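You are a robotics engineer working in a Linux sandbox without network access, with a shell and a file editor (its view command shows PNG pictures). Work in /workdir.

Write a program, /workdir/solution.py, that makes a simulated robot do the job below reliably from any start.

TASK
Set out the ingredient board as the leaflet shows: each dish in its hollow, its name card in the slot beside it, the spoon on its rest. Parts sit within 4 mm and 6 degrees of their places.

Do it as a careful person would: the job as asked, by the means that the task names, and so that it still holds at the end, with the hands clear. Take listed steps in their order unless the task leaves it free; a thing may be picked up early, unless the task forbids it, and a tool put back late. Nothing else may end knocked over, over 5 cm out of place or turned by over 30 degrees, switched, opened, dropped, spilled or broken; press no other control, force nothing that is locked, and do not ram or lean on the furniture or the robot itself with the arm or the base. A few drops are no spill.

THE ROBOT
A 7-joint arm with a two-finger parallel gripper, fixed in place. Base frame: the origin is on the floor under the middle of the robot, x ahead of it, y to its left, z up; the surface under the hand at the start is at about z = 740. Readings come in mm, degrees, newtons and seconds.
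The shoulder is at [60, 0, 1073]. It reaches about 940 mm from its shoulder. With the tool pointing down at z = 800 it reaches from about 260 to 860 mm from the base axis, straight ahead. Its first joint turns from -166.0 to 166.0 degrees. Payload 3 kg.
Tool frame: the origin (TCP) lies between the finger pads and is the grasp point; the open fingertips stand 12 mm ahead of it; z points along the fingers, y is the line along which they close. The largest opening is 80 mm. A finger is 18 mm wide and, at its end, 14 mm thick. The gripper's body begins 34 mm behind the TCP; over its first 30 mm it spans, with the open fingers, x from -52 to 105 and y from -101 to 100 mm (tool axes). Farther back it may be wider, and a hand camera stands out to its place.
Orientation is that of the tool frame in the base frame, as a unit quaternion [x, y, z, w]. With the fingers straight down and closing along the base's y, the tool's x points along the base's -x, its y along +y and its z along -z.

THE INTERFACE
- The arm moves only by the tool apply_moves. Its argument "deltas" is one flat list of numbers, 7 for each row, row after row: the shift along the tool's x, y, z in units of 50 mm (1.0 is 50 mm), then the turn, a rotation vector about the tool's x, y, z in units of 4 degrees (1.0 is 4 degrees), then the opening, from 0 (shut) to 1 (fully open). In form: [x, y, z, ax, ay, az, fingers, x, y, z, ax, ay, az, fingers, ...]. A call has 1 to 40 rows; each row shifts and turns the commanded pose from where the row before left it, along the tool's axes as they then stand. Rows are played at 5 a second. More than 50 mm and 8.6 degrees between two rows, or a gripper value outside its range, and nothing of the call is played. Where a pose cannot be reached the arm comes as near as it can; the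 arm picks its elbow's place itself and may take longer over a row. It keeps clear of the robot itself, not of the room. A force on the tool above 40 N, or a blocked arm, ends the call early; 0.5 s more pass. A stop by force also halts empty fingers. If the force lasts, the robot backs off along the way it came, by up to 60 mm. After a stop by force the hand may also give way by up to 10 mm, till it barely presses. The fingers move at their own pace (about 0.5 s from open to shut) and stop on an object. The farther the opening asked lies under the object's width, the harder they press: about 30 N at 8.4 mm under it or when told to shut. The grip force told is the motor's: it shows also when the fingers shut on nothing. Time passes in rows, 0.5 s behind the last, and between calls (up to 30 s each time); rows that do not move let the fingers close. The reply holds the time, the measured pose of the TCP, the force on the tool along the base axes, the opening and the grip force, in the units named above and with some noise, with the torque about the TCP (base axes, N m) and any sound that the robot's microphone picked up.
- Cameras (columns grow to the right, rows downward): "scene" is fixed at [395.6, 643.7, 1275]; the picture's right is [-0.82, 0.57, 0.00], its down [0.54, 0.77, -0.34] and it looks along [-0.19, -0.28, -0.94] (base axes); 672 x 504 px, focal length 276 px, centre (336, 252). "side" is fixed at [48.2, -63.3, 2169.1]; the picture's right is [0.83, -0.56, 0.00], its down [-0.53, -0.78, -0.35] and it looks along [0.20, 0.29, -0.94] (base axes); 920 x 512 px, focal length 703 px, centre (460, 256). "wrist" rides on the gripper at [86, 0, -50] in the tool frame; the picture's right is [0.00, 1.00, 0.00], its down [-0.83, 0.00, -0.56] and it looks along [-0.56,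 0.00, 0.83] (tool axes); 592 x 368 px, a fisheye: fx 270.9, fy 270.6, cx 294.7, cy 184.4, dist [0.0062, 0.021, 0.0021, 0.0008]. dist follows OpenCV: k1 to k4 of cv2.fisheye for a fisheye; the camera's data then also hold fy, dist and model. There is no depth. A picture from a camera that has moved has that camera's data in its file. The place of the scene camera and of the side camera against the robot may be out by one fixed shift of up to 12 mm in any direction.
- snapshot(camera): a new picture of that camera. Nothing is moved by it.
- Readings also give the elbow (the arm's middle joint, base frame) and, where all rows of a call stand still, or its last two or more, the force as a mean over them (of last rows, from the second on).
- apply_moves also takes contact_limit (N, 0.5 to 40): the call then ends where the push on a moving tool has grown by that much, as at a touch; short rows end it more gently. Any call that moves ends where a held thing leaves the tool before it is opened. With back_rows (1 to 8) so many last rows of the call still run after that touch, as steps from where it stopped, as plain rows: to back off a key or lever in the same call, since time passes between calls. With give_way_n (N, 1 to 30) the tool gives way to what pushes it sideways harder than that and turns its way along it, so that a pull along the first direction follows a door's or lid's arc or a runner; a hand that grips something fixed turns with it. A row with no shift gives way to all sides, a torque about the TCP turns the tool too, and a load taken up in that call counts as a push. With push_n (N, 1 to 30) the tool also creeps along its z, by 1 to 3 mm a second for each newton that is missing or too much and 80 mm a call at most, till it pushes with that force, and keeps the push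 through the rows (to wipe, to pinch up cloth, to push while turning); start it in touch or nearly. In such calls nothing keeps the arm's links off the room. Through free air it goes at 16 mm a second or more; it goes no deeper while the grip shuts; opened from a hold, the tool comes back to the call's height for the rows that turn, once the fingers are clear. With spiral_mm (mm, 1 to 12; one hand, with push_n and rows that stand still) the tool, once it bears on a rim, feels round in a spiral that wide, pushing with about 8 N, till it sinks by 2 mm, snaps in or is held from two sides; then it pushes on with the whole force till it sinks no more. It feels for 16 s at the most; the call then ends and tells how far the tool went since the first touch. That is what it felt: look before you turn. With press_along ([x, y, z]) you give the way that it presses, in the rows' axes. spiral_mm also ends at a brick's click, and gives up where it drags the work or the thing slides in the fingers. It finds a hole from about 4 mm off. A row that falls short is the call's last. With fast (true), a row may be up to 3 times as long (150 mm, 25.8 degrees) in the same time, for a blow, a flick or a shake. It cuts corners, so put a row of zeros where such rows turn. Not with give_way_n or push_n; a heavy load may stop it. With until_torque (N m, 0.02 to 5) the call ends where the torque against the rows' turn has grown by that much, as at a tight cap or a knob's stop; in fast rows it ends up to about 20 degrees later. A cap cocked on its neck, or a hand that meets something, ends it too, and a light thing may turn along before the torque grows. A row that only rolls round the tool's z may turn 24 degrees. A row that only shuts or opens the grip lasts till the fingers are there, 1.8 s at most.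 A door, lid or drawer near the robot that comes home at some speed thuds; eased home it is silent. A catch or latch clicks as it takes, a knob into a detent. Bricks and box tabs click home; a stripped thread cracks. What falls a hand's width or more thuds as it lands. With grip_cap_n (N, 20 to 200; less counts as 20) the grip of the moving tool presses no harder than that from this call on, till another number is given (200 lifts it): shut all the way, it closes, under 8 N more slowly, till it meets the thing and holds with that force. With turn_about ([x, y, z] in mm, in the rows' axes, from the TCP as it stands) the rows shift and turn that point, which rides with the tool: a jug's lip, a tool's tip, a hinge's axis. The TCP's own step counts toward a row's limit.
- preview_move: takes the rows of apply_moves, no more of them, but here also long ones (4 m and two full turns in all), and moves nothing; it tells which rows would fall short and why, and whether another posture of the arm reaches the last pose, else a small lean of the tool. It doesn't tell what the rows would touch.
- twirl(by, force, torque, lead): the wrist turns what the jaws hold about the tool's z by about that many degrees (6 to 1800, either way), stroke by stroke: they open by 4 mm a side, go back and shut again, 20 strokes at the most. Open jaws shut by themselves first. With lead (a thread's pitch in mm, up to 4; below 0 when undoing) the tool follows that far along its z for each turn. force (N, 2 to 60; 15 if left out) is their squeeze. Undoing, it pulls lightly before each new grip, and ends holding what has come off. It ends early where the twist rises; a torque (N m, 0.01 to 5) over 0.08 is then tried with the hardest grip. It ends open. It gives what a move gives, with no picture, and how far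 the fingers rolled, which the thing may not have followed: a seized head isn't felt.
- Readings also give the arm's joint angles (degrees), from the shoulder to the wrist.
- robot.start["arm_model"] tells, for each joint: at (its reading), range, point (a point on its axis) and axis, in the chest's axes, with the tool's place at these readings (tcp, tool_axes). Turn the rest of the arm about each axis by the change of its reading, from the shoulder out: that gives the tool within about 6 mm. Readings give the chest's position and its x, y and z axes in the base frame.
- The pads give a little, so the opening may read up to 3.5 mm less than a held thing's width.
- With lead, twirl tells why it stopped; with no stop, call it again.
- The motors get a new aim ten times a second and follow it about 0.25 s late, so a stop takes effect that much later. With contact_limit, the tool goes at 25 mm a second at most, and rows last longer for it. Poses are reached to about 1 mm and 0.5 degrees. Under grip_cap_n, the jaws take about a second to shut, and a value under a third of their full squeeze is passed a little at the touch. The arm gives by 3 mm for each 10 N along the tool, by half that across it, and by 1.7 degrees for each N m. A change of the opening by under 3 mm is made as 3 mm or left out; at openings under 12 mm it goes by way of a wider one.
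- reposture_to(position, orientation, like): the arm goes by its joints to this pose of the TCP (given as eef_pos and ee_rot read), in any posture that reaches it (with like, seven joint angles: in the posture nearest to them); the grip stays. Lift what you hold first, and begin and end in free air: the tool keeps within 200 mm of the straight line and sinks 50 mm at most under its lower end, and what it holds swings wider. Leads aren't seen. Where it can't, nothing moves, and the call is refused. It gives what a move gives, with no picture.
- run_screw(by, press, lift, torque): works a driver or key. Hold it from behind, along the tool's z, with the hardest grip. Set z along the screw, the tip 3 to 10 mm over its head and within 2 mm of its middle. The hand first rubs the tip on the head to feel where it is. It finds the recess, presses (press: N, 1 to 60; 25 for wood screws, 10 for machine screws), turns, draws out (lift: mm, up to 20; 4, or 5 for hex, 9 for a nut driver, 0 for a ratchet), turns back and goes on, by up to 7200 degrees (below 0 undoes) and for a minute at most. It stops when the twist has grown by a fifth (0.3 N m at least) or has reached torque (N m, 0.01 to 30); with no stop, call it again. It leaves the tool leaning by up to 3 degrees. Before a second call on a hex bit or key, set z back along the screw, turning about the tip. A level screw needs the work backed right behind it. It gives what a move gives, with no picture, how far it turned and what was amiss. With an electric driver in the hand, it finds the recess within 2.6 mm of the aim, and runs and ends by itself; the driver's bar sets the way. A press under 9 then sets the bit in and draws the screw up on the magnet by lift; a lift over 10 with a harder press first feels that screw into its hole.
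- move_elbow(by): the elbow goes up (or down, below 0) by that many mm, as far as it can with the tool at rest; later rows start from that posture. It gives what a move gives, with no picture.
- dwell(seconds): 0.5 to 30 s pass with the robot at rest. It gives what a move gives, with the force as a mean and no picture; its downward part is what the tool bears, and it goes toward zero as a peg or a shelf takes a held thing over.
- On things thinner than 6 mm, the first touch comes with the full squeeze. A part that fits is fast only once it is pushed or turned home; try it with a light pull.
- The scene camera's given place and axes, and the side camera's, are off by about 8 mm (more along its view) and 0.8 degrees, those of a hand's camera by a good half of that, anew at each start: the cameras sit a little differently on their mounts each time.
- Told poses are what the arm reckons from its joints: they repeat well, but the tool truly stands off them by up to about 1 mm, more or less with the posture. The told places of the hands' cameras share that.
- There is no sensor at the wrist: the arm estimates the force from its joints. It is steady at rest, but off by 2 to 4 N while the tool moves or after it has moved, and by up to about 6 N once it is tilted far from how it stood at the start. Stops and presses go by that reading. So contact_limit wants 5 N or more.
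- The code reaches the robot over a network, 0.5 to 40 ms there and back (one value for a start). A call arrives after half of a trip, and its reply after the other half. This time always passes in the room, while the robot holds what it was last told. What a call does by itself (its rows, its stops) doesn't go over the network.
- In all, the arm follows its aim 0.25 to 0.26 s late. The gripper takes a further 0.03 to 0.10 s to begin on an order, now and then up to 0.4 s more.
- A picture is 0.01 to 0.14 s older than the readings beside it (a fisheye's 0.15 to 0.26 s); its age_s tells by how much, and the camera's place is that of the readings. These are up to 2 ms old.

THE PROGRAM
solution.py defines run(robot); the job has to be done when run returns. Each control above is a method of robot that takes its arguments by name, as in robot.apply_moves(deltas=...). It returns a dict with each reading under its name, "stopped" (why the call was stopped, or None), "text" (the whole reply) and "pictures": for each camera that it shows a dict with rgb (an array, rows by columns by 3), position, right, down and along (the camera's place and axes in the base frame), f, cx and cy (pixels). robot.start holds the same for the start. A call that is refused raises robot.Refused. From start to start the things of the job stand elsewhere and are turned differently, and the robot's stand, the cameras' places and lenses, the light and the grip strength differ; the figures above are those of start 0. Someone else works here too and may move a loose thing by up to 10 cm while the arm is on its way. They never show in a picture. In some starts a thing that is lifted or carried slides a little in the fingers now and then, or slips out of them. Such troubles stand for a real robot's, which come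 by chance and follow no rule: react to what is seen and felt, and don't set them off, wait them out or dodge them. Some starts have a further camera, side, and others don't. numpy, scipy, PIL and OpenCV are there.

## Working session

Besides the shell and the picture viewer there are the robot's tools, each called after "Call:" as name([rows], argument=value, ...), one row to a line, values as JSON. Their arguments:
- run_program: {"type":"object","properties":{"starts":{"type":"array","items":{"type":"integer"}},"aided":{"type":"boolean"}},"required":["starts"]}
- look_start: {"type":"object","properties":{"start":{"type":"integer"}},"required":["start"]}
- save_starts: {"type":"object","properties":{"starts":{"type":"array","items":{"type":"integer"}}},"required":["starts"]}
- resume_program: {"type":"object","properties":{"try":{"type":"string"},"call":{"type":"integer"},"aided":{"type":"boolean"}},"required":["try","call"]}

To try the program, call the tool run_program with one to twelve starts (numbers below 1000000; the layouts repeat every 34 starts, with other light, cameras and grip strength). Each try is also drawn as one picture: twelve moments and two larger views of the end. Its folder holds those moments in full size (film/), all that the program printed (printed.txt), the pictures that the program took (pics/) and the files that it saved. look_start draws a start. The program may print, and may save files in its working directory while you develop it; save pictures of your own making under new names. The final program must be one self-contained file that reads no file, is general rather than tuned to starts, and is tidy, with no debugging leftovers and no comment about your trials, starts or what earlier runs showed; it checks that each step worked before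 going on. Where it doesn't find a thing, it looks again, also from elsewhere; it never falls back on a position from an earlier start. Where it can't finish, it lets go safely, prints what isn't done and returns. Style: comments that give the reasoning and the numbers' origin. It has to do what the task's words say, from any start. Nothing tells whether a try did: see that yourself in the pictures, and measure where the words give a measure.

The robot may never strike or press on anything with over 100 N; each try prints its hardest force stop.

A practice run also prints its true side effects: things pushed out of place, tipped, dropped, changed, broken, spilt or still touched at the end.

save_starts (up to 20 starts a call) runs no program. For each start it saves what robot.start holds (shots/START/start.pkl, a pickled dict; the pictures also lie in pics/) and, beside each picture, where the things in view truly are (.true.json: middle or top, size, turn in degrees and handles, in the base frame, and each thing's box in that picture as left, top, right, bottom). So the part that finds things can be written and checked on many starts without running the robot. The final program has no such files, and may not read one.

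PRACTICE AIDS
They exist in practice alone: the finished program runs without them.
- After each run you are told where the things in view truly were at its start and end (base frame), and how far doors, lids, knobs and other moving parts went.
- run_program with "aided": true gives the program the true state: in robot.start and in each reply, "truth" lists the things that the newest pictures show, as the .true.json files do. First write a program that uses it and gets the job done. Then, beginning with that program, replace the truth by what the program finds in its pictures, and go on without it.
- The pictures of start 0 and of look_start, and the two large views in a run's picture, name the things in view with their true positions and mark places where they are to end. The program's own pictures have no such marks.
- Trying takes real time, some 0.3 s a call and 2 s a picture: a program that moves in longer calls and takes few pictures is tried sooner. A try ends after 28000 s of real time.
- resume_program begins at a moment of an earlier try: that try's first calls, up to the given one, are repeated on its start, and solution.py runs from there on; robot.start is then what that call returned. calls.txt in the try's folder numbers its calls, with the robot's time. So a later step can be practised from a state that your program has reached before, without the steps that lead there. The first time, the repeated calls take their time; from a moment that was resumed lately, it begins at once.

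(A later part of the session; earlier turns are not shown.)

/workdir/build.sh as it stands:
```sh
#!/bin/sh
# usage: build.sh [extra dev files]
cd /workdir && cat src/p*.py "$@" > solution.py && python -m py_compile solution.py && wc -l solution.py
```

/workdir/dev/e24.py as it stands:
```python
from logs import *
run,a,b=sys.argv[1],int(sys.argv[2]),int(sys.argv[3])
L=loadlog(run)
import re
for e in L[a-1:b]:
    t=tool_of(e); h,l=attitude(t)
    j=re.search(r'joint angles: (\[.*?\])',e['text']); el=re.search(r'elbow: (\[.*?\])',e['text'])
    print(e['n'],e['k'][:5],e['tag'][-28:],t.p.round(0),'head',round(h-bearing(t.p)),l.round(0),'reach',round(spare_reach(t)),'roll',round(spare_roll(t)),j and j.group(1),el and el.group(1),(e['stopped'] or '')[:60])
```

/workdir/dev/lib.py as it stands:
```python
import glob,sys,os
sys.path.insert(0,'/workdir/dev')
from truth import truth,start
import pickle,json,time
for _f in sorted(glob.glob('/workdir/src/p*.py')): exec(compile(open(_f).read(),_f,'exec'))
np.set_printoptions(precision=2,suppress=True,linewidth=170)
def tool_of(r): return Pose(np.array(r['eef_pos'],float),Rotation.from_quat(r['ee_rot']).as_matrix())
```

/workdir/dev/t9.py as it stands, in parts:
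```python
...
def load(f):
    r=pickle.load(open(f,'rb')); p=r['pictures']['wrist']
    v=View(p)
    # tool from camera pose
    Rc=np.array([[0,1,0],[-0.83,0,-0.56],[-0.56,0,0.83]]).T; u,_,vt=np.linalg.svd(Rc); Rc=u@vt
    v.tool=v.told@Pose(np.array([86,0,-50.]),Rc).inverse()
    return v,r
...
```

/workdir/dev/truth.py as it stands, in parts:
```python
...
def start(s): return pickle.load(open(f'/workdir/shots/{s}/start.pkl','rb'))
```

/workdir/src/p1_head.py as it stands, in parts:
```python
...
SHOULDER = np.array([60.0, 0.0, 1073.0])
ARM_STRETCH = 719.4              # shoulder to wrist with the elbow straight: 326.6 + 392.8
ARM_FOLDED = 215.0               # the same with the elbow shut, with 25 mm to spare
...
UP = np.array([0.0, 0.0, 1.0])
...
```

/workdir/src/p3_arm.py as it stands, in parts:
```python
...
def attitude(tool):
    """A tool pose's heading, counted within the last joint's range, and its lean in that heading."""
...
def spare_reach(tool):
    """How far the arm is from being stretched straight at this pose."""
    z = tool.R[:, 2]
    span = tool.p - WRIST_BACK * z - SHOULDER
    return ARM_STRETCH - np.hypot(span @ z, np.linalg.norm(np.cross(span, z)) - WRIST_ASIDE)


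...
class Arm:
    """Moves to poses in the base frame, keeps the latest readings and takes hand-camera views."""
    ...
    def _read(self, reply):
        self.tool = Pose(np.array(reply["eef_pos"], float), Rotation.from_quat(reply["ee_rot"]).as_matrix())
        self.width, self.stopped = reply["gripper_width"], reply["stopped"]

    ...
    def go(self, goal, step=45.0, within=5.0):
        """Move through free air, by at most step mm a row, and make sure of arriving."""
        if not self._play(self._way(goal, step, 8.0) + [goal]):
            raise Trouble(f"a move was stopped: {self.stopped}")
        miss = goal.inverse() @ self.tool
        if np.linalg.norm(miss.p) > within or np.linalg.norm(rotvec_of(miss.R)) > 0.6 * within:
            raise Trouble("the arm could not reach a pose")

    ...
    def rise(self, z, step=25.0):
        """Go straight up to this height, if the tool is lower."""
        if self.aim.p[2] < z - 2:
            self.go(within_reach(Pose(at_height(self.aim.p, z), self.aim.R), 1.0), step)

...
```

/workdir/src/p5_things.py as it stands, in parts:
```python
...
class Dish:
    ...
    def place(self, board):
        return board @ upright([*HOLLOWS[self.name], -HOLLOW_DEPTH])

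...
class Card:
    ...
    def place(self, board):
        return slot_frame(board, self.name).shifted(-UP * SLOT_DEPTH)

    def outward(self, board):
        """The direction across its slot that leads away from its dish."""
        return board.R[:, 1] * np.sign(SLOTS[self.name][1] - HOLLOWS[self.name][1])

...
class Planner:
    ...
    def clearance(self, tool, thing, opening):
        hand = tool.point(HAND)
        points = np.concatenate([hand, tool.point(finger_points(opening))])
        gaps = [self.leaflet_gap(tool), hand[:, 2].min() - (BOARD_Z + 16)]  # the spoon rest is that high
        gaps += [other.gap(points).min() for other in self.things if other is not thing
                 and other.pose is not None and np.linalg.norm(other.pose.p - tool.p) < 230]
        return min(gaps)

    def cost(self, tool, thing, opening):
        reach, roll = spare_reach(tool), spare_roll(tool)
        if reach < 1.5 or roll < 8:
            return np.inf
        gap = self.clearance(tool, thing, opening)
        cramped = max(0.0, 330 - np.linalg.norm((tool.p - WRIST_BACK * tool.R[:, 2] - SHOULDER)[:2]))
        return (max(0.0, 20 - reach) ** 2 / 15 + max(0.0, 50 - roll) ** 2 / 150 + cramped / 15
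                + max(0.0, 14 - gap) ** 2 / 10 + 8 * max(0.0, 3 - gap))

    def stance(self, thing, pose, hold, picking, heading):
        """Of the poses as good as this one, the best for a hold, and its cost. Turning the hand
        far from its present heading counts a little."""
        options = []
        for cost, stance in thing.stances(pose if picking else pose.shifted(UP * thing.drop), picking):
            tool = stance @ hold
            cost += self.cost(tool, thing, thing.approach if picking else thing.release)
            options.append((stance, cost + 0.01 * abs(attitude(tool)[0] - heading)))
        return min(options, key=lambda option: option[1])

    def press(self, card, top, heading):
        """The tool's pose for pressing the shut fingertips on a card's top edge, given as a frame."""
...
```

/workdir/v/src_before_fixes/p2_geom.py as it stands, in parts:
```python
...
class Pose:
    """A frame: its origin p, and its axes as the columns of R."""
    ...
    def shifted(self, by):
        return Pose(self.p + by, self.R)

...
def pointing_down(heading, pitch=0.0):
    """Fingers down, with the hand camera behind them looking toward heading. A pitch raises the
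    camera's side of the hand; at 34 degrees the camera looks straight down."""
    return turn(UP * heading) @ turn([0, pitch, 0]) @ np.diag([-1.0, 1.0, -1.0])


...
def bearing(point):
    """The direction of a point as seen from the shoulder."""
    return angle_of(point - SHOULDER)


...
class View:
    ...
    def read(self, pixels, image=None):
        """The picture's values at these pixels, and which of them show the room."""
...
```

View /workdir/v/s.png

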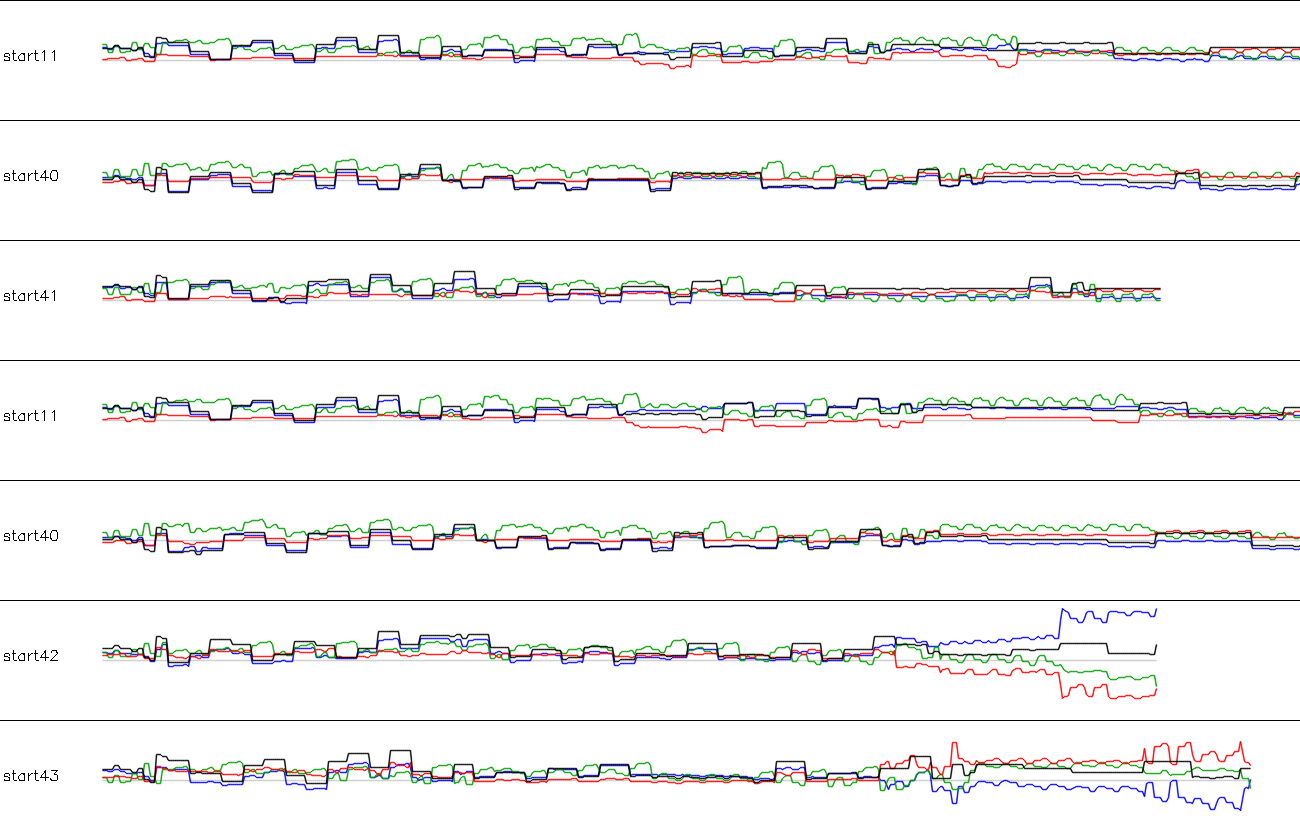

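```bash
cd /workdir/dev && python e24.py 019_start42 386 422 | grep -v -e dwell -e snaps | cut -c1-170;  python e24.py 019_start43 380 440 | grep -v -e dwell -e snaps| cut -c1-170; python e24.py 018_start11 255 345 | grep -v -e dwell -e snaps| cut -c1-170
```

```text
387 apply set_out/take spoon [197. 449. 885.] head 149 [0. 0. 0.] reach 338 roll 60 [38.6, 6.9, 33.6, 143.4, -7.7, 30.9, -143.8] [114.9, 102.1, 1378.0] 
390 apply set_out/take spoon [197. 450. 831.] head 149 [0. 0. 0.] reach 336 roll 60 [41.7, 16.2, 28.5, 142.6, -19.2, 24.2, -135.4] [151.1, 134.0, 1355.8] 
391 apply set_out/take spoon [197. 449. 792.] head 149 [0. 0. 0.] reach 331 roll 60 [45.7, 22.8, 23.0, 141.0, -27.0, 19.7, -129.7] [171.0, 160.1, 1335.0] 
394 apply set_out/take spoon [196. 450. 786.] head 149 [0. 0. 0.] reach 329 roll 60 [46.4, 23.8, 22.2, 140.6, -27.8, 19.2, -128.9] [173.0, 164.0, 1331.2] 
395 apply set_out/take spoon [196. 450. 762.] head 149 [-0. -0.  0.] reach 323 roll 60 [50.2, 27.6, 17.9, 139.3, -29.2, 16.3, -127.8] [179.0, 181.9, 1316.9] 
396 apply set_out/take spoon [196. 450. 762.] head 149 [-0. -0.  0.] reach 323 roll 60 [50.2, 27.6, 17.8, 139.3, -29.2, 16.3, -127.8] [179.0, 181.9, 1316.9] 
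397 apply set_out/take spoon [197. 449. 834.] head 149 [-0. -0.  0.] reach 336 roll 60 [40.9, 15.8, 29.4, 142.6, -18.1, 24.6, -136.2] [150.9, 132.0, 1357.2] 
398 apply set_out/put/carry spoon [513. 527. 834.] head -97 [0. 0. 0.] reach 112 roll 22 [69.7, 45.8, -24.4, 90.9, 23.5, 48.3, 83.6] [189.0, 250.1, 1238.9] 
401 apply set_out/put spoon [512. 528. 799.] head -97 [0. 1. 0.] reach 110 roll 22 [68.2, 49.2, -22.4, 90.2, 25.2, 45.3, 82.9] [197.1, 257.1, 1221.9] 
402 apply set_out/put spoon [512. 528. 775.] head -98 [0. 1. 0.] reach 107 roll 21 [67.5, 51.8, -21.5, 89.3, 25.7, 43.5, 82.8] [201.0, 262.0, 1208.1] stopped in row 12: t
403 apply set_out/put spoon [512. 528. 775.] head -98 [-0.  1.  0.] reach 106 roll 21 [67.2, 51.8, -21.3, 89.0, 25.8, 44.1, 82.6] [201.9, 261.1, 1208.2] 
404 apply set_out/put spoon [513. 527. 884.] head -97 [-0.  1.  0.] reach 112 roll 22 [69.3, 40.6, -24.5, 91.3, 21.2, 52.7, 85.1] [185.0, 234.1, 1263.9] 
405 apply set_out/inspect spoon [513. 527. 884.] head -97 [-0.  1.  0.] reach 112 roll 22 [69.3, 40.6, -24.5, 91.3, 21.2, 52.7, 85.1] [185.0, 234.1, 1263.9] 
408 apply review [491. 469. 930.] head -5 [ 0. 15.  0.] reach 109 roll 114 [55.7, 32.9, -10.5, 90.8, 7.1, 71.9, 0.8] [208.1, 190.1, 1294.1] 
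411 apply review [372. 361. 930.] head -47 [-0. 15.  0.] reach 284 roll 72 [59.4, 5.7, -13.3, 132.5, 14.4, 53.9, 34.5] [133.2, 86.0, 1379.2] 
414 apply review [532. 182. 930.] head 61 [ 0. 15.  0.] reach 267 roll 148 [43.3, 9.1, -19.0, 129.1, -12.5, 51.2, -49.3] [171.1, 66.8, 1372.9] 
417 apply review [651. 291. 929.] head 16 [ 0. 15.  0.] reach 89 roll 135 [43.0, 38.2, -20.6, 84.4, 8.7, 74.2, -20.4] [267.2, 154.1, 1274.0] 
420 apply  [477. 126. 885.] head -65 [0. 0. 0.] reach 371 roll 54 [55.8, 1.6, -38.7, 149.7, 2.0, 29.2, 63.4] [144.1, 31.0, 1387.1] 
421 apply  [477. 126. 811.] head -65 [0. 0. 0.] reach 367 roll 54 [52.1, 16.6, -30.5, 148.0, 25.7, 19.5, 46.2] [190.0, 99.0, 1356.1] 
422 apply  [477. 126. 802.] head -65 [0. 0. 0.] reach 366 roll 54 [50.5, 18.2, -28.5, 147.5, 28.0, 18.5, 44.6] [197.0, 104.0, 1351.0] stopped in row 9: the force on the t
382 apply set_out/take fenugreek card [718.  96. 832.] head 123 [0. 0. 0.] reach 142 roll 86 [9.8, 38.0, -1.6, 100.4, 1.0, 41.6, -123.5] [316.0, 42.1, 1271.3] 
383 apply set_out/take fenugreek card [718.  95. 817.] head 123 [0. 0. 0.] reach 140 roll 86 [9.6, 39.8, -1.4, 99.9, 1.0, 40.3, -123.5] [321.8, 41.9, 1263.2] 
386 apply set_out/take fenugreek card [718.  96. 812.] head 124 [-0. -0.  0.] reach 140 roll 85 [8.8, 40.2, -0.6, 99.8, 1.2, 40.0, -125.3] [323.9, 40.1, 1260.8] 
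387 apply set_out/take fenugreek card [717.  97. 787.] head 124 [0. 0. 0.] reach 138 roll 85 [9.2, 43.1, -0.9, 99.2, 0.5, 37.7, -124.6] [332.8, 42.7, 1247.0] 
388 apply set_out/take fenugreek card [718.  97. 787.] head 124 [0. 0. 0.] reach 137 roll 85 [9.2, 43.1, -0.8, 99.1, 0.5, 37.8, -124.6] [332.8, 42.7, 1247.0] 
389 apply set_out/take fenugreek card [717.  97. 890.] head 124 [0. 0. 0.] reach 142 roll 85 [10.0, 32.2, -1.8, 100.5, 0.9, 47.4, -124.9] [295.0, 39.0, 1296.3] 
390 apply out/put/carry fenugreek card [296. 165. 890.] head 100 [-0. -0.  0.] reach 518 roll 109 [-1.1, -31.7, 48.9, 173.5, 42.7, 36.4, -128.5] [-58.9, 65.0, 1370.1] 
393 apply ut/put/insert fenugreek card [306. 174. 836.] head 100 [-0.  0.  0.] reach 505 roll 109 [-12.8, -10.9, 58.8, 171.9, 34.6, 16.4, -123.1] [58.1, 73.0, 1390.8] 
394 apply ut/put/insert fenugreek card [306. 174. 807.] head 100 [-0. -0.  0.] reach 499 roll 109 [-29.9, 3.6, 57.7, 171.7, -23.7, 6.9, -83.6] [149.9, 29.0, 1386.1] 
395 apply ut/put/insert fenugreek card [306. 173. 796.] head 100 [-0. -0.  0.] reach 496 roll 109 [-14.4, 7.7, 37.0, 169.2, -43.7, 6.4, -69.0] [176.8, 20.9, 1376.9] 
396 apply set_out/put fenugreek card [306. 173. 795.] head 100 [-0. -0.  0.] reach 495 roll 109 [-13.6, 8.0, 35.8, 168.9, -45.0, 6.3, -68.0] [178.8, 21.0, 1377.1] 
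397 apply set_out/put fenugreek card [306. 173. 795.] head 100 [-0. -0.  0.] reach 495 roll 109 [-13.6, 8.0, 35.8, 168.9, -45.0, 6.3, -68.0] [178.8, 21.0, 1377.1] 
398 apply set_out/put fenugreek card [306. 174. 885.] head 100 [0. 0. 0.] reach 505 roll 109 [-5.9, -28.5, 53.6, 171.1, 42.3, 34.4, -127.8] [-40.0, 77.1, 1373.8] 
399 apply t_out/inspect fenugreek card [306. 174. 885.] head 100 [0. 0. 0.] reach 505 roll 109 [-5.9, -28.5, 53.6, 171.1, 42.3, 34.4, -127.8] [-40.0, 77.1, 1373.8] 
402 apply t_out/inspect fenugreek card [349. 216. 885.] head 98 [-0. -0.  0.] reach 446 roll 111 [-19.0, -18.2, 63.1, 161.7, 32.9, 30.9, -121.0] [24.1, 90.2, 1385.1] 
405 apply set_out/take spoon [182. 406. 885.] head 154 [0. 0. 0.] reach 383 roll 55 [-3.0, -2.2, 77.0, 151.9, 4.0, 28.6, -156.6] [69.9, 80.1, 1389.0] 
408 apply set_out/take spoon [182. 405. 832.] head 154 [ 0. -0.  0.] reach 382 roll 55 [13.7, 16.5, 53.4, 149.9, -34.3, 23.9, -129.3] [177.1, 97.0, 1361.8] 
409 apply set_out/take spoon [182. 406. 790.] head 154 [0. 0. 0.] reach 375 roll 55 [24.3, 24.0, 40.1, 146.9, -47.8, 20.8, -119.4] [207.9, 124.9, 1335.9] 
412 apply set_out/take spoon [182. 406. 785.] head 154 [0. 0. 0.] reach 374 roll 55 [25.2, 24.8, 38.9, 146.5, -49.1, 20.4, -118.4] [210.9, 128.1, 1333.0] 
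413 apply set_out/take spoon [183. 406. 760.] head 153 [0. 0. 0.] reach 367 roll 56 [30.1, 29.0, 32.9, 144.3, -55.4, 18.6, -113.1] [221.8, 146.2, 1315.9] 
414 apply set_out/take spoon [183. 406. 760.] head 153 [0. 0. 0.] reach 366 roll 56 [30.1, 29.0, 32.9, 144.3, -55.4, 18.6, -113.1] [221.8, 146.2, 1315.9] 
415 apply set_out/take spoon [183. 406. 834.] head 153 [-0. -0.  0.] reach 381 roll 56 [12.7, 16.3, 54.5, 149.8, -33.5, 24.4, -129.4] [176.1, 94.7, 1363.0] 
416 apply set_out/put/carry spoon [440.  40. 834.] head 129 [0. 0. 0.] reach 424 roll 80 [-35.4, 4.6, 39.1, 159.2, -10.3, 17.5, -121.8] [162.9, -8.9, 1382.9] 
419 apply set_out/put spoon [439.  42. 796.] head 129 [0. 0. 0.] reach 419 roll 80 [-27.2, 13.7, 26.5, 156.9, -30.3, 12.3, -106.9] [206.9, -34.2, 1363.0] 
420 apply set_out/put spoon [439.  41. 773.] head 129 [0. 0. 0.] reach 412 roll 80 [-21.0, 18.4, 18.5, 154.9, -38.2, 9.6, -100.7] [231.9, -38.0, 1348.0] stopped in row 11
421 apply set_out/put spoon [439.  41. 773.] head 129 [0. 0. 0.] reach 412 roll 80 [-21.0, 18.4, 18.6, 154.9, -38.2, 9.6, -100.7] [231.9, -38.0, 1348.0] 
422 apply set_out/put spoon [438.  41. 885.] head 129 [0. 0. 0.] reach 426 roll 80 [-34.8, -9.0, 43.8, 159.5, 13.3, 27.7, -138.3] [100.0, 42.1, 1393.9] 
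423 apply set_out/inspect spoon [438.  41. 885.] head 129 [0. 0. 0.] reach 426 roll 80 [-34.8, -9.0, 43.8, 159.5, 13.3, 27.7, -138.3] [100.0, 42.1, 1393.9] 
426 apply review [418. 398. 929.] head -3 [-0. 15.  0.] reach 210 roll 116 [-75.0, -31.6, 117.7, 115.7, 29.3, 67.8, -17.7] [79.0, 210.1, 1322.1] 
429 apply review [304. 284. 929.] head -45 [-0. 15.  0.] reach 383 roll 74 [-21.7, -25.4, 68.7, 149.5, 38.1, 60.0, 12.6] [-11.9, 111.9, 1371.0] 
432 apply review [474. 114. 930.] head 70 [ 0. 15.  0.] reach 350 roll 139 [-39.2, -7.0, 58.9, 145.5, -10.8, 44.9, -57.8] [107.1, 51.9, 1392.0] 
435 apply review [586. 228. 930.] head 22 [ 0. 15.  0.] reach 176 roll 141 [-19.3, 31.2, 49.7, 107.6, -29.4, 69.7, -1.2] [279.2, -10.0, 1315.0] 
438 apply  [456. 443. 885.] head 87 [-0.  0.  0.] reach 214 roll 122 [-9.9, 44.1, 63.0, 114.6, -50.1, 53.9, -55.1] [316.0, 30.1, 1273.9] 
439 apply  [456. 443. 812.] head 87 [-0. -0.  0.] reach 211 roll 122 [-4.5, 50.7, 55.1, 113.1, -57.2, 48.9, -52.0] [339.0, 46.1, 1236.9] 
440 apply  [456. 444. 803.] head 87 [-0. -0.  0.] reach 209 roll 122 [-3.6, 51.5, 54.0, 112.5, -57.7, 48.3, -51.7] [341.0, 48.9, 1232.0] stopped in row 12: the force on t
256 apply set_out/inspect tomato card [539. 539. 885.] head -91 [ 0. 20.  0.] reach 84 roll 28 [39.3, 43.8, 6.5, 82.3, 18.6, 56.8, 75.8] [269.2, 182.9, 1243.9] 
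259 apply set_out/take onion card [821. 231. 885.] head 117 [-5. 30.  0.] reach 67 roll 92 [15.5, 50.7, 7.0, 74.4, -43.9, 45.4, -86.3] [342.8, 88.9, 1209.9] 
262 apply set_out/take onion card [862. 276. 831.] head 111 [-5. 30.  0.] reach 2 roll 98 [21.5, 77.9, 6.6, 32.9, -38.7, 59.6, -90.9] [359.9, 127.9, 1059.1] 
263 apply set_out/take onion card [861. 275. 816.] head 111 [-5. 30.  0.] reach 1 roll 98 [26.0, 81.0, -7.5, 29.7, -24.0, 58.5, -93.3] [357.0, 133.0, 1042.2] 
266 apply set_out/take onion card [863. 276. 812.] head 113 [-5. 30.  0.] reach 0 roll 96 [26.0, 81.5, -7.9, 29.5, -22.8, 57.3, -95.6] [357.0, 132.1, 1038.8] 
267 apply set_out/take onion card [860. 277. 794.] head 113 [-5. 30.  0.] reach 0 roll 96 [28.0, 85.3, -16.1, 26.2, -13.7, 56.9, -97.0] [355.0, 131.0, 1020.0] 
268 apply set_out/take onion card [860. 277. 794.] head 113 [-5. 30.  0.] reach 0 roll 96 [27.9, 85.3, -16.0, 26.2, -13.8, 56.8, -97.3] [355.0, 131.0, 1020.0] 
269 apply set_out/take onion card [861. 276. 890.] head 113 [-5. 30.  0.] reach 9 roll 96 [30.7, 67.9, -16.1, 44.8, -14.8, 55.4, -98.4] [349.1, 144.9, 1118.8] 
270 apply set_out/put/carry onion card [661. 205. 890.] head -61 [-0. 30.  0.] reach 112 roll 58 [32.0, 40.3, -25.0, 89.7, 40.0, 78.0, 34.8] [299.9, 109.0, 1265.9] 
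273 apply et_out/put/insert onion card [672. 214. 836.] head -62 [-0. 30.  0.] reach 99 roll 57 [30.2, 47.3, -22.5, 85.5, 41.9, 75.1, 33.9] [321.0, 116.1, 1231.2] 
274 apply et_out/put/insert onion card [672. 215. 806.] head -62 [-0. 30.  0.] reach 97 roll 57 [29.5, 50.3, -21.4, 84.7, 42.7, 73.1, 32.9] [329.0, 118.1, 1216.1] 
275 apply et_out/put/insert onion card [672. 215. 798.] head -62 [-0. 30.  0.] reach 95 roll 57 [30.5, 51.5, -22.7, 84.3, 44.1, 73.2, 32.2] [330.2, 122.0, 1210.0] stopped
276 apply /put/insert/carry onion card [671. 215. 890.] head -62 [-0. 30.  0.] reach 100 roll 57 [31.3, 42.3, -24.2, 86.1, 40.2, 79.1, 36.1] [306.9, 111.1, 1256.0] 
277 apply /put/insert/carry onion card [661. 206. 890.] head -61 [ 0. 30.  0.] reach 112 roll 58 [31.6, 40.3, -24.5, 89.5, 39.7, 78.0, 34.6] [301.0, 108.2, 1266.0] 
280 apply nsert/grip_afresh onion card [667. 210. 818.] head -61 [ 0. 30.  0.] reach 103 roll 58 [30.7, 48.4, -23.0, 86.7, 43.1, 73.7, 32.0] [323.0, 118.8, 1226.1] 
281 apply nsert/grip_afresh onion card [668. 211. 808.] head -61 [ 0. 30.  0.] reach 102 roll 58 [30.4, 49.5, -22.5, 86.3, 43.4, 73.1, 31.7] [325.9, 118.8, 1220.0] stoppe
282 apply nsert/grip_afresh onion card [667. 211. 808.] head -62 [ 0. 30.  0.] reach 103 roll 57 [30.5, 49.3, -22.5, 86.6, 43.6, 72.8, 32.0] [325.0, 118.9, 1221.0] 
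283 apply nsert/grip_afresh onion card [667. 211. 800.] head -62 [ 0. 30.  0.] reach 102 roll 57 [30.3, 50.1, -22.2, 86.4, 43.8, 72.3, 31.7] [326.9, 119.9, 1217.2] 
284 apply nsert/grip_afresh onion card [667. 211. 800.] head -62 [ 0. 30.  0.] reach 102 roll 57 [30.3, 50.1, -22.2, 86.4, 43.8, 72.3, 31.7] [326.9, 119.9, 1217.2] 
285 apply /put/insert/carry onion card [667. 212. 890.] head -62 [ 0. 30.  0.] reach 106 roll 57 [31.0, 41.2, -23.7, 87.8, 39.8, 78.2, 35.7] [304.1, 108.0, 1261.1] 
286 apply /put/insert/carry onion card [662. 205. 890.] head -61 [-0. 30.  0.] reach 111 roll 58 [31.3, 40.2, -24.0, 89.5, 39.2, 77.8, 35.1] [301.0, 106.9, 1266.0] 
289 apply et_out/put/insert onion card [670. 215. 836.] head -62 [-0. 30.  0.] reach 101 roll 57 [31.0, 47.2, -23.2, 86.0, 42.4, 75.0, 33.6] [320.1, 118.1, 1232.0] 
290 apply et_out/put/insert onion card [670. 216. 806.] head -62 [-0. 30.  0.] reach 98 roll 57 [30.3, 50.1, -22.1, 85.2, 43.2, 73.0, 32.6] [327.0, 119.9, 1216.9] 
291 apply et_out/put/insert onion card [670. 216. 796.] head -62 [-0. 30.  0.] reach 97 roll 57 [30.0, 51.2, -21.7, 84.8, 43.5, 72.3, 32.3] [330.1, 120.9, 1211.0] 
292 apply set_out/put onion card [670. 216. 796.] head -62 [-0. 30.  0.] reach 97 roll 57 [30.0, 51.2, -21.7, 84.8, 43.5, 72.3, 32.3] [330.1, 120.9, 1211.0] 
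293 apply set_out/put onion card [670. 216. 796.] head -62 [-0. 30.  0.] reach 97 roll 57 [30.0, 51.2, -21.7, 84.8, 43.5, 72.3, 32.3] [330.1, 120.9, 1211.0] 
294 apply set_out/put onion card [670. 215. 884.] head -62 [-0. 30.  0.] reach 102 roll 57 [30.7, 42.4, -23.1, 86.5, 39.7, 78.1, 36.0] [308.0, 109.0, 1254.8] 
295 apply set_out/inspect onion card [670. 215. 884.] head -62 [-0. 30.  0.] reach 102 roll 57 [30.7, 42.4, -23.1, 86.5, 39.7, 78.1, 36.0] [308.0, 109.0, 1254.8] 
298 apply set_out/inspect onion card [630. 171. 884.] head -59 [-0. 30.  0.] reach 148 roll 60 [32.8, 35.0, -26.6, 99.7, 39.0, 74.5, 30.7] [283.1, 100.0, 1289.0] 
301 apply set_out/take ginger card [635.  31. 884.] head -48 [0. 0. 0.] reach 231 roll 71 [42.2, 25.9, -39.7, 120.9, 25.1, 41.3, 31.4] [240.2, 92.0, 1329.8] 
304 apply set_out/take ginger card [678.  74. 831.] head -51 [-0.  0.  0.] reach 183 roll 68 [38.0, 38.0, -32.7, 109.4, 30.2, 41.6, 31.8] [284.0, 118.0, 1278.9] 
305 apply set_out/take ginger card [679.  74. 810.] head -51 [-0.  0.  0.] reach 181 roll 68 [36.8, 40.3, -31.1, 108.8, 31.6, 39.9, 30.9] [292.0, 119.9, 1268.1] 
308 apply set_out/take ginger card [678.  74. 806.] head -51 [ 0. -0.  0.] reach 182 roll 68 [36.7, 40.7, -30.8, 109.0, 32.0, 38.9, 31.0] [293.0, 121.1, 1266.2] 
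309 apply set_out/take ginger card [678.  74. 781.] head -51 [ 0. -0.  0.] reach 178 roll 68 [35.2, 43.5, -28.9, 108.0, 33.5, 37.0, 30.1] [304.1, 122.7, 1252.1] 
310 apply set_out/take ginger card [678.  74. 781.] head -51 [ 0. -0.  0.] reach 178 roll 68 [35.2, 43.5, -28.9, 108.0, 33.5, 37.0, 30.1] [304.1, 122.7, 1252.1] 
311 apply set_out/take ginger card [678.  74. 884.] head -51 [ 0. -0.  0.] reach 185 roll 68 [41.1, 32.4, -36.7, 110.3, 26.5, 45.8, 34.3] [261.9, 110.9, 1304.1] 
312 apply et_out/put/carry ginger card [392. 450. 885.] head 84 [-0. -0.  0.] reach 248 roll 125 [51.9, 17.6, 1.7, 125.5, -0.8, 36.8, -83.5] [165.9, 139.0, 1348.9] 
315 apply t_out/put/insert ginger card [402. 460. 830.] head 84 [-0.  0.  0.] reach 233 roll 125 [53.2, 26.1, 0.2, 122.2, -0.1, 31.5, -84.2] [188.0, 170.9, 1320.0] 
316 apply t_out/put/insert ginger card [402. 461. 801.] head 84 [-0.  0.  0.] reach 229 roll 125 [53.0, 30.0, 0.4, 121.4, -0.4, 28.4, -84.0] [197.8, 184.0, 1304.8] 
317 apply t_out/put/insert ginger card [402. 461. 790.] head 84 [-0.  0.  0.] reach 228 roll 125 [52.9, 31.5, 0.5, 121.0, -0.5, 27.3, -83.9] [202.1, 188.0, 1298.9] 
318 apply set_out/put ginger card [402. 461. 790.] head 84 [-0.  0.  0.] reach 228 roll 125 [52.9, 31.5, 0.5, 121.0, -0.5, 27.3, -83.9] [202.1, 188.0, 1298.9] 
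319 apply set_out/put ginger card [402. 461. 790.] head 84 [-0.  0.  0.] reach 228 roll 125 [52.9, 31.5, 0.5, 121.0, -0.5, 27.3, -83.9] [202.1, 188.0, 1298.9] 
320 apply set_out/put ginger card [403. 461. 885.] head 84 [-0.  0.  0.] reach 233 roll 125 [53.8, 19.7, -0.4, 122.3, 0.3, 37.9, -84.5] [169.2, 148.0, 1343.2] 
321 apply set_out/inspect ginger card [403. 461. 885.] head 84 [-0.  0.  0.] reach 233 roll 125 [53.8, 19.7, -0.4, 122.3, 0.3, 37.9, -84.5] [169.2, 148.0, 1343.2] 
324 apply set_out/inspect ginger card [362. 417. 886.] head 84 [-0.  0.  0.] reach 293 roll 125 [53.9, 11.6, 0.2, 134.7, 0.0, 33.5, -83.6] [144.9, 117.1, 1366.1] 
327 apply set_out/take carrot card [692. 105. 884.] head 126 [ 0. 20.  0.] reach 203 roll 83 [30.1, 27.8, -19.5, 115.1, -17.1, 29.2, -107.4] [261.0, 84.9, 1316.0] 
330 apply set_out/take carrot card [734. 148. 831.] head 121 [ 0. 20.  0.] reach 146 roll 88 [30.7, 41.1, -17.8, 101.3, -12.5, 31.1, -105.1] [302.9, 114.9, 1258.8] 
331 apply set_out/take carrot card [734. 148. 814.] head 121 [ 0. 20.  0.] reach 144 roll 88 [30.3, 43.1, -17.5, 100.7, -12.6, 29.7, -104.6] [309.0, 116.7, 1250.0] 
334 apply set_out/take carrot card [734. 149. 809.] head 122 [ 0. 20.  0.] reach 144 roll 87 [30.0, 43.5, -17.1, 100.7, -12.9, 28.8, -105.5] [310.0, 116.0, 1248.2] 
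335 apply set_out/take carrot card [735. 148. 784.] head 122 [ 0. 20.  0.] reach 140 roll 87 [29.5, 46.6, -16.7, 99.6, -13.1, 26.9, -104.7] [319.0, 119.0, 1231.9] 
336 apply set_out/take carrot card [735. 148. 784.] head 123 [ 0. 20.  0.] reach 141 roll 86 [29.3, 46.6, -16.6, 99.7, -13.2, 26.7, -105.1] [318.8, 118.2, 1232.8] 
337 apply set_out/take carrot card [734. 148. 886.] head 123 [ 0. 20.  0.] reach 151 roll 86 [30.8, 34.8, -17.7, 102.5, -13.1, 35.3, -108.2] [282.9, 104.1, 1287.9] 
338 apply et_out/put/carry carrot card [495. 249. 886.] head 108 [ 0. 20.  0.] reach 323 roll 101 [51.6, 9.9, -19.0, 138.9, -33.2, 30.9, -75.9] [163.0, 86.0, 1371.1] 
341 apply t_out/put/insert carrot card [505. 259. 832.] head 107 [-0. 20.  0.] reach 306 roll 102 [53.5, 20.1, -21.0, 135.7, -31.8, 23.8, -74.4] [191.1, 128.0, 1343.2] 
342 apply t_out/put/insert carrot card [506. 259. 804.] head 107 [-0. 20.  0.] reach 301 roll 102 [53.3, 24.7, -21.0, 134.7, -32.6, 20.3, -72.4] [203.9, 144.0, 1328.0] 
343 apply t_out/put/insert carrot card [505. 259. 793.] head 107 [-0. 20.  0.] reach 299 roll 102 [53.3, 26.4, -21.0, 134.3, -32.9, 19.0, -71.6] [209.0, 150.2, 1321.9] 
344 apply set_out/put carrot card [505. 259. 793.] head 107 [ 0. 20.  0.] reach 298 roll 102 [53.4, 26.5, -21.0, 134.0, -32.9, 19.7, -71.6] [209.0, 151.0, 1321.1] 
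345 apply set_out/put carrot card [505. 259. 793.] head 107 [ 0. 20.  0.] reach 298 roll 102 [53.4, 26.5, -21.0, 134.0, -32.9, 19.7, -71.6] [209.0, 151.0, 1321.1] 
```

```bash
cd /workdir && ls runs/019_start43 runs/019_start43/film | head -40; cat dev/t10.py; python - <<'EOF'
import pickle
L=pickle.load(open('/workdir/runs/019_start43/log.pkl','rb'))
print(L[571]['text'])
EOF
```

```text
runs/019_start43:
calls.txt
film
film.png
log.pkl
pics
printed.txt
solution.py

runs/019_start43/film:
00_0s.png
01_41s.png
02_69s.png
03_106s.png
04_150s.png
05_208s.png
06_259s.png
07_362s.png
08_500s.png
09_653s.png
10_725s.png
11_813s.png
from lib import *
from multiprocessing import Pool
def tpose(t): return upright([*t['centre'][:2],t['foot_top_z'][0]],t['yaw'])
def world(s):
    T=truth(s); b=T['ingredient board']; board=upright([*b['centre'][:2],BOARD_Z],b['yaw'])
    D=[Dish(n) for n in NAMES]; C=[Card(n) for n in NAMES]; S=Spoon()
    for d in D: d.pose=tpose(T[d.name+' portion dish'])
    for d in C: d.pose=tpose(T[d.name+' name card'])
    S.pose=tpose(T['pointing spoon'])
    return board,D,C,S
def one(s):
    try: board,D,C,S=world(s)
    except KeyError as e: return f'{s} missing {e}'
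    P=Planner(D+C+[S]); h=45; out=[]; t0=time.time(); off=0; sh=0
    key=lambda d:(d.height,-np.linalg.norm(d.place(board).p-SHOULDER))
    for t in sorted(D,key=key)+sorted(C,key=key)+[S]:
        try: tool,hold=P.grip(t,t.place(board),h)
        except Trouble as e: out.append(t.label+' '+str(e)); t.pose=t.place(board); continue
        st,c2=P.stance(t,t.place(board),hold,False,attitude(tool)[0]); tool2=st@hold; h=attitude(tool2)[0]
        g=(P.clearance(tool,t,t.approach),P.clearance(tool2,t,t.release)); r=(spare_reach(tool),spare_reach(tool2)); ro=(spare_roll(tool),spare_roll(tool2))
        if isinstance(t,Card): off+=hold.p[0]!=0; sh+=hold.p[2]>42
        if min(g)<1.5 or min(r)<8 or hold.tilt>35 or min(ro)<20: out.append('%s g%.0f/%.0f r%.0f/%.0f w%.0f/%.0f t%.0f'%(t.label,*g,*r,*ro,hold.tilt))
        t.pose=t.place(board)
    return '%d %.0fs off%d shallow%d '%(s,time.time()-t0,off,sh)+' | '.join(out)
if __name__=='__main__':
    with Pool(4) as p:
        for l in p.imap(one,list(map(int,sys.argv[1:])) or range(34)): print(l)
clock: 807.7
eef_pos: [292.9, 181.4, 805.3]
ee_rot: [0.924, -0.383, -0.002, 0.0]
force: [0.0, -1.5, -0.5]
torque: [0.39, -0.16, 0.21]
gripper_width: 0.0
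gripper_force: 26.7
joint angles: [-27.2, 3.4, 57.3, 172.4, -24.7, 6.5, -80.3]
elbow: [148.1, 32.9, 1386.0]
joints allow a turn about the tool's z of: [210.0, 0.0]
chest position: [-0.1, -0.1, 1072.7]
chest axes: [[1.0, 0.0, 0.0], [0.0, 1.0, 0.0], [0.0, 0.0, 1.0]]
stops so far: 1
stopped in row 7: the arm was blocked (arm near the robot's body); the commanded pose is now the measured one
```

View /workdir/runs/019_start43/film.png

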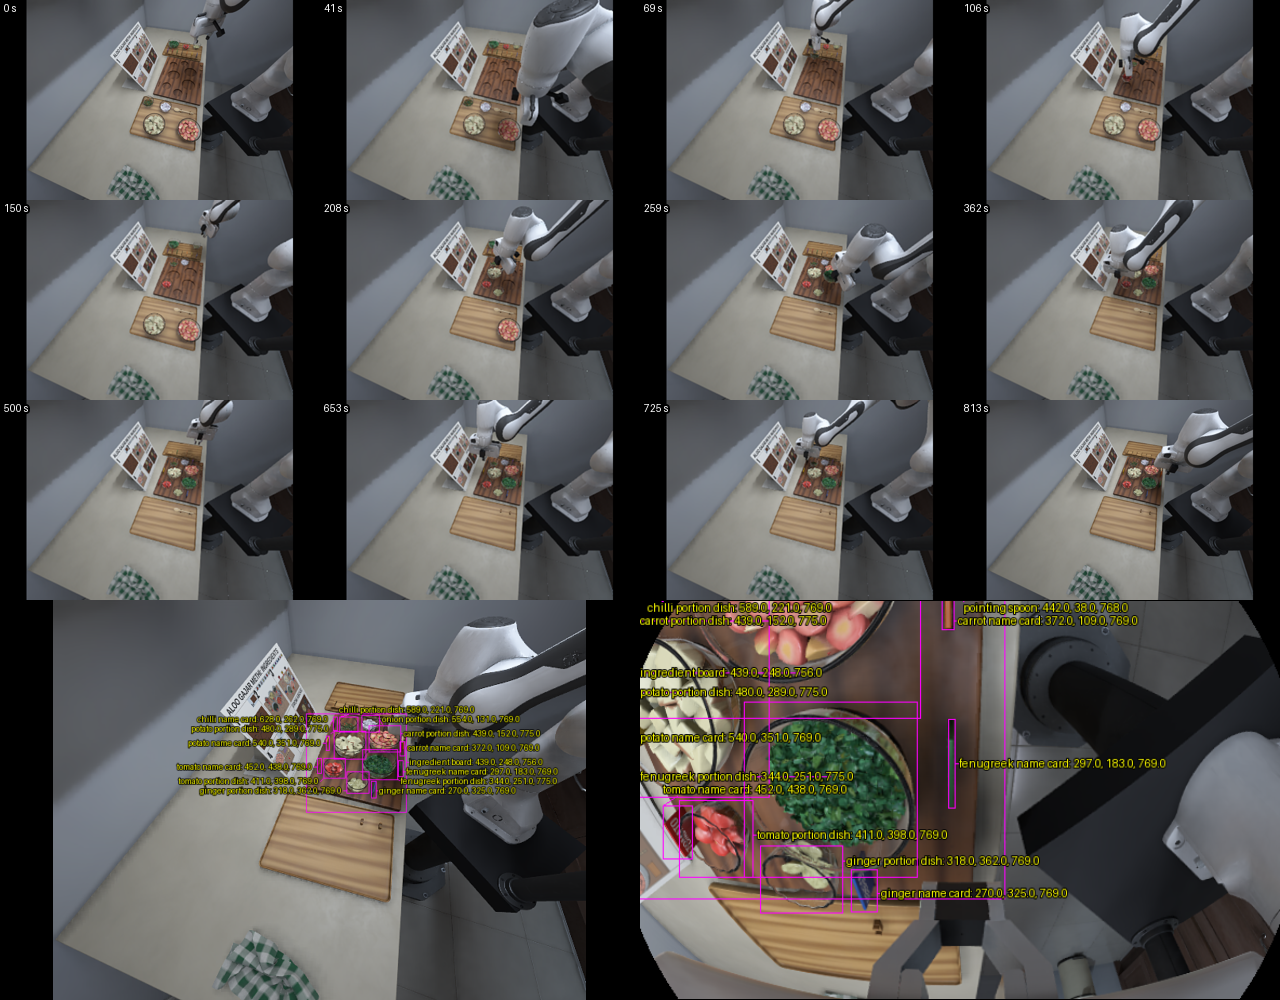

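```bash
cd /workdir && python - <<'EOF'
import re
p='src/p5_things.py'; s=open(p).read()
old=s[s.index("        cramped = max(0.0, 330"):s.index("    def stance(self")]
new='''        cramped = ARM_FOLDED + 60 - (ARM_STRETCH - reach)
        return (max(0.0, 20 - reach) ** 2 / 15 + max(0.0, cramped) ** 2 / 150 + max(0.0, 50 - roll) ** 2 / 150
                + max(0.0, 14 - gap) ** 2 / 10 + 8 * max(0.0, 3 - gap))

'''
s=s.replace(old,new); open(p,'w').write(s)
p='dev/t10.py'; s=open(p).read()
s=s.replace("        if min(g)<1.5 or min(r)<8 or hold.tilt>35 or min(ro)<20:","        if isinstance(t,Card):\n            t.pose=t.place(board); pr=P.press(t,t.pose.shifted(UP*42+4*t.outward(board)),h)\n            if spare_reach(pr)>465 or spare_reach(pr)<5 or P.clearance(pr,t,0)<1.5: out.append('press %s r%.0f g%.0f t%.0f'%(t.name,spare_reach(pr),P.clearance(pr,t,0),pr.tilt))\n        if min(g)<1.5 or min(r)<8 or hold.tilt>35 or min(ro)<20 or max(r)>465:")
s=s.replace("return '%d %.0fs off%d shallow%d '%(s,time.time()-t0,off,sh)","return '%d near%.0f '%(s,min(np.linalg.norm((c.place(board).p-SHOULDER)[:2]) for c in C))").replace('Pool(4)','Pool(2)')
open(p,'w').write(s)
EOF
./build.sh dev/spy.py; cd dev; head -20 lib.py; time python t10.py
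```

```text
1517 solution.py
import glob,sys,os
sys.path.insert(0,'/workdir/dev')
from truth import truth,start
import pickle,json,time
for _f in sorted(glob.glob('/workdir/src/p*.py')): exec(compile(open(_f).read(),_f,'exec'))
np.set_printoptions(precision=2,suppress=True,linewidth=170)
def tool_of(r): return Pose(np.array(r['eef_pos'],float),Rotation.from_quat(r['ee_rot']).as_matrix())
0 near338 
1 near426 
2 near393 
3 near399 
4 near383 spoon g7/5 r242/116 w59/19 t0
5 near406 
6 near401 
7 near462 
8 near402 
9 near300 carrot card g35/5 r225/472 w80/95 t0 | press fenugreek r469 g7 t30 | fenugreek card g17/4 r182/474 w85/39 t20
10 near313 press carrot r465 g11 t20 | carrot card g22/5 r317/482 w87/110 t20 | press fenugreek r472 g10 t20 | fenugreek card g43/4 r200/485 w89/124 t0
11 near496 fenugreek dish g14/19 r5/310 w144/151 t18 | press chilli r4 g6 t30 | chilli card g11/2 r104/4 w88/102 t30 | onion card g-3/8 r4/72 w95/57 t40
12 near436 
13 near352 
14 near439 
15 near444 
16 near408 
17 near439 
18 near419 
19 near415 
20 near318 press carrot r466 g10 t20 | spoon g7/5 r231/472 w77/110 t0
21 near448 
22 near376 
23 near346 
24 near404 
25 near450 
26 near425 
27 near360 
28 near499 press chilli r5 g11 t20 | chilli card g11/2 r124/7 w91/107 t30
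29 near324 press fenugreek r475 g10 t10 | fenugreek card g43/4 r145/472 w82/112 t0
30 near401 
31 near449 
32 near363 
33 near404 
real	2m17.156s
user	4m13.481s
sys	0m0.128s
```

```bash
cd /workdir && cat > dev/exp4.py <<'EOF'

def run(robot):
    arm=Arm(robot); print(robot.start['joint angles'],robot.start['elbow'])
    def show(tag,r): print(tag,r['clock'],r['eef_pos'],r['joint angles'],r['elbow'],r['stopped'],r['text'].splitlines()[-1]); arm._read(r); arm.aim=arm.tool
    arm.rise(1000); arm.go(Pose(np.array([480.,290,1000]),pointing_down(42,10)),within=60); r=robot.dwell(seconds=0.5); show('there',r)
    j=r['joint angles']; like=[bearing(arm.tool.p),20,0,j[3],0,j[5],-(attitude(arm.tool)[0]-bearing(arm.tool.p))]
    try: show('repost',robot.reposture_to(position=r['eef_pos'],orientation=r['ee_rot'],like=[float(a) for a in like]))
    except robot.Refused as e: print('refused',e)
    show('elbow',robot.move_elbow(by=100))
    arm.go(Pose(np.array([459.,464,884]),pointing_down(130,0))); show('end',robot.dwell(seconds=0.5))
EOF
./build.sh dev/exp4.py
```

```text
1470 solution.py
```

Call:
resume_program(try="019_start42", call=527, aided=true)

```text
start 42: the program ran to its end; ended at 759 s after 7 calls; force stops 0; side effects: none; picture: runs/020_start42/film.png
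truly, at the start (base frame, mm): ingredient board middle [504.0, 319.0, 756.0], turned 132.0 degrees; pointing spoon middle [198.0, 451.0, 754.0], turned 42.0 degrees; potato portion dish middle [248.0, 672.0, 771.0], turned -48.0 degrees; potato name card middle [640.0, 36.0, 765.0], turned -45.0 degrees; tomato portion dish middle [752.0, 16.0, 765.0], turned 118.0 degrees; tomato name card middle [770.0, 166.0, 765.0], turned -45.0 degrees; chilli portion dish middle [381.0, 618.0, 765.0], turned 160.0 degrees; chilli name card middle [705.0, 101.0, 765.0], turned -45.0 degrees; ginger portion dish middle [678.0, -86.0, 765.0], turned 80.0 degrees; ginger name card middle [607.0, 4.0, 765.0], turned -45.0 degrees; onion portion dish middle [282.0, 534.0, 765.0], turned -48.0 degrees; onion name card middle [803.0, 199.0, 765.0], turned -45.0 degrees; fenugreek portion dish middle [872.0, 87.0, 771.0], turned -45.0 degrees; fenugreek name card middle [738.0, 134.0, 765.0], turned -45.0 degrees; carrot portion dish middle [115.0, 551.0, 771.0], turned -48.0 degrees; carrot name card middle [672.0, 69.0, 765.0], turned -45.0 degrees
truly, at the end (base frame, mm): ingredient board middle [504.0, 319.0, 756.0], turned 132.0 degrees; pointing spoon middle [510.0, 529.0, 768.0], turned 132.0 degrees; potato portion dish middle [459.0, 279.0, 775.0], turned -47.0 degrees; potato name card middle [396.0, 222.0, 769.0], turned -48.0 degrees; tomato portion dish middle [523.0, 167.0, 769.0], turned 119.0 degrees; tomato name card middle [481.0, 128.0, 769.0], turned -48.0 degrees; chilli portion dish middle [356.0, 353.0, 769.0], turned 161.0 degrees; chilli name card middle [313.0, 314.0, 769.0], turned -48.0 degrees; ginger portion dish middle [615.0, 199.0, 769.0],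 turned 80.0 degrees; ginger name card middle [669.0, 233.0, 769.0], turned -48.0 degrees; onion portion dish middle [397.0, 443.0, 769.0], turned -48.0 degrees; onion name card middle [436.0, 493.0, 769.0], turned -48.0 degrees; fenugreek portion dish middle [598.0, 311.0, 775.0], turned -47.0 degrees; fenugreek name card middle [649.0, 374.0, 769.0], turned -48.0 degrees; carrot portion dish middle [506.0, 413.0, 775.0], turned -59.0 degrees; carrot name card middle [579.0, 453.0, 769.0], turned -48.0 degrees
[138.7, -50.6, -112.6, 112.3, -56.3, 59.0, -78.8] [308.9, -117.0, 1248.9]
there 750.5 [479.7, 289.8, 1000.2] [138.0, -18.1, -99.3, 122.8, -20.1, 65.7, 7.7] [197.0, -14.1, 1368.9] None chest axes: [[1.0, 0.0, 0.0], [0.0, 1.0, 0.0], [0.0, 0.0, 1.0]]
repost 753.8 [479.6, 289.8, 999.8] [51.7, 3.4, -16.8, 123.8, -0.3, 62.3, -7.2] [139.0, 62.1, 1384.1] None chest axes: [[1.0, 0.0, 0.0], [0.0, 1.0, 0.0], [0.0, 0.0, 1.0]]
elbow 754.6 [479.6, 289.9, 1000.0] [51.7, 3.4, -16.9, 123.8, -0.3, 62.2, -7.2] [139.0, 62.1, 1384.1] None chest axes: [[1.0, 0.0, 0.0], [0.0, 1.0, 0.0], [0.0, 0.0, 1.0]]
end 759.2 [458.5, 463.9, 883.6] [48.2, 25.0, 1.2, 113.7, -0.3, 41.5, -80.4] [198.1, 156.0, 1324.9] None chest axes: [[1.0, 0.0, 0.0], [0.0, 1.0, 0.0], [0.0, 0.0, 1.0]]
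```

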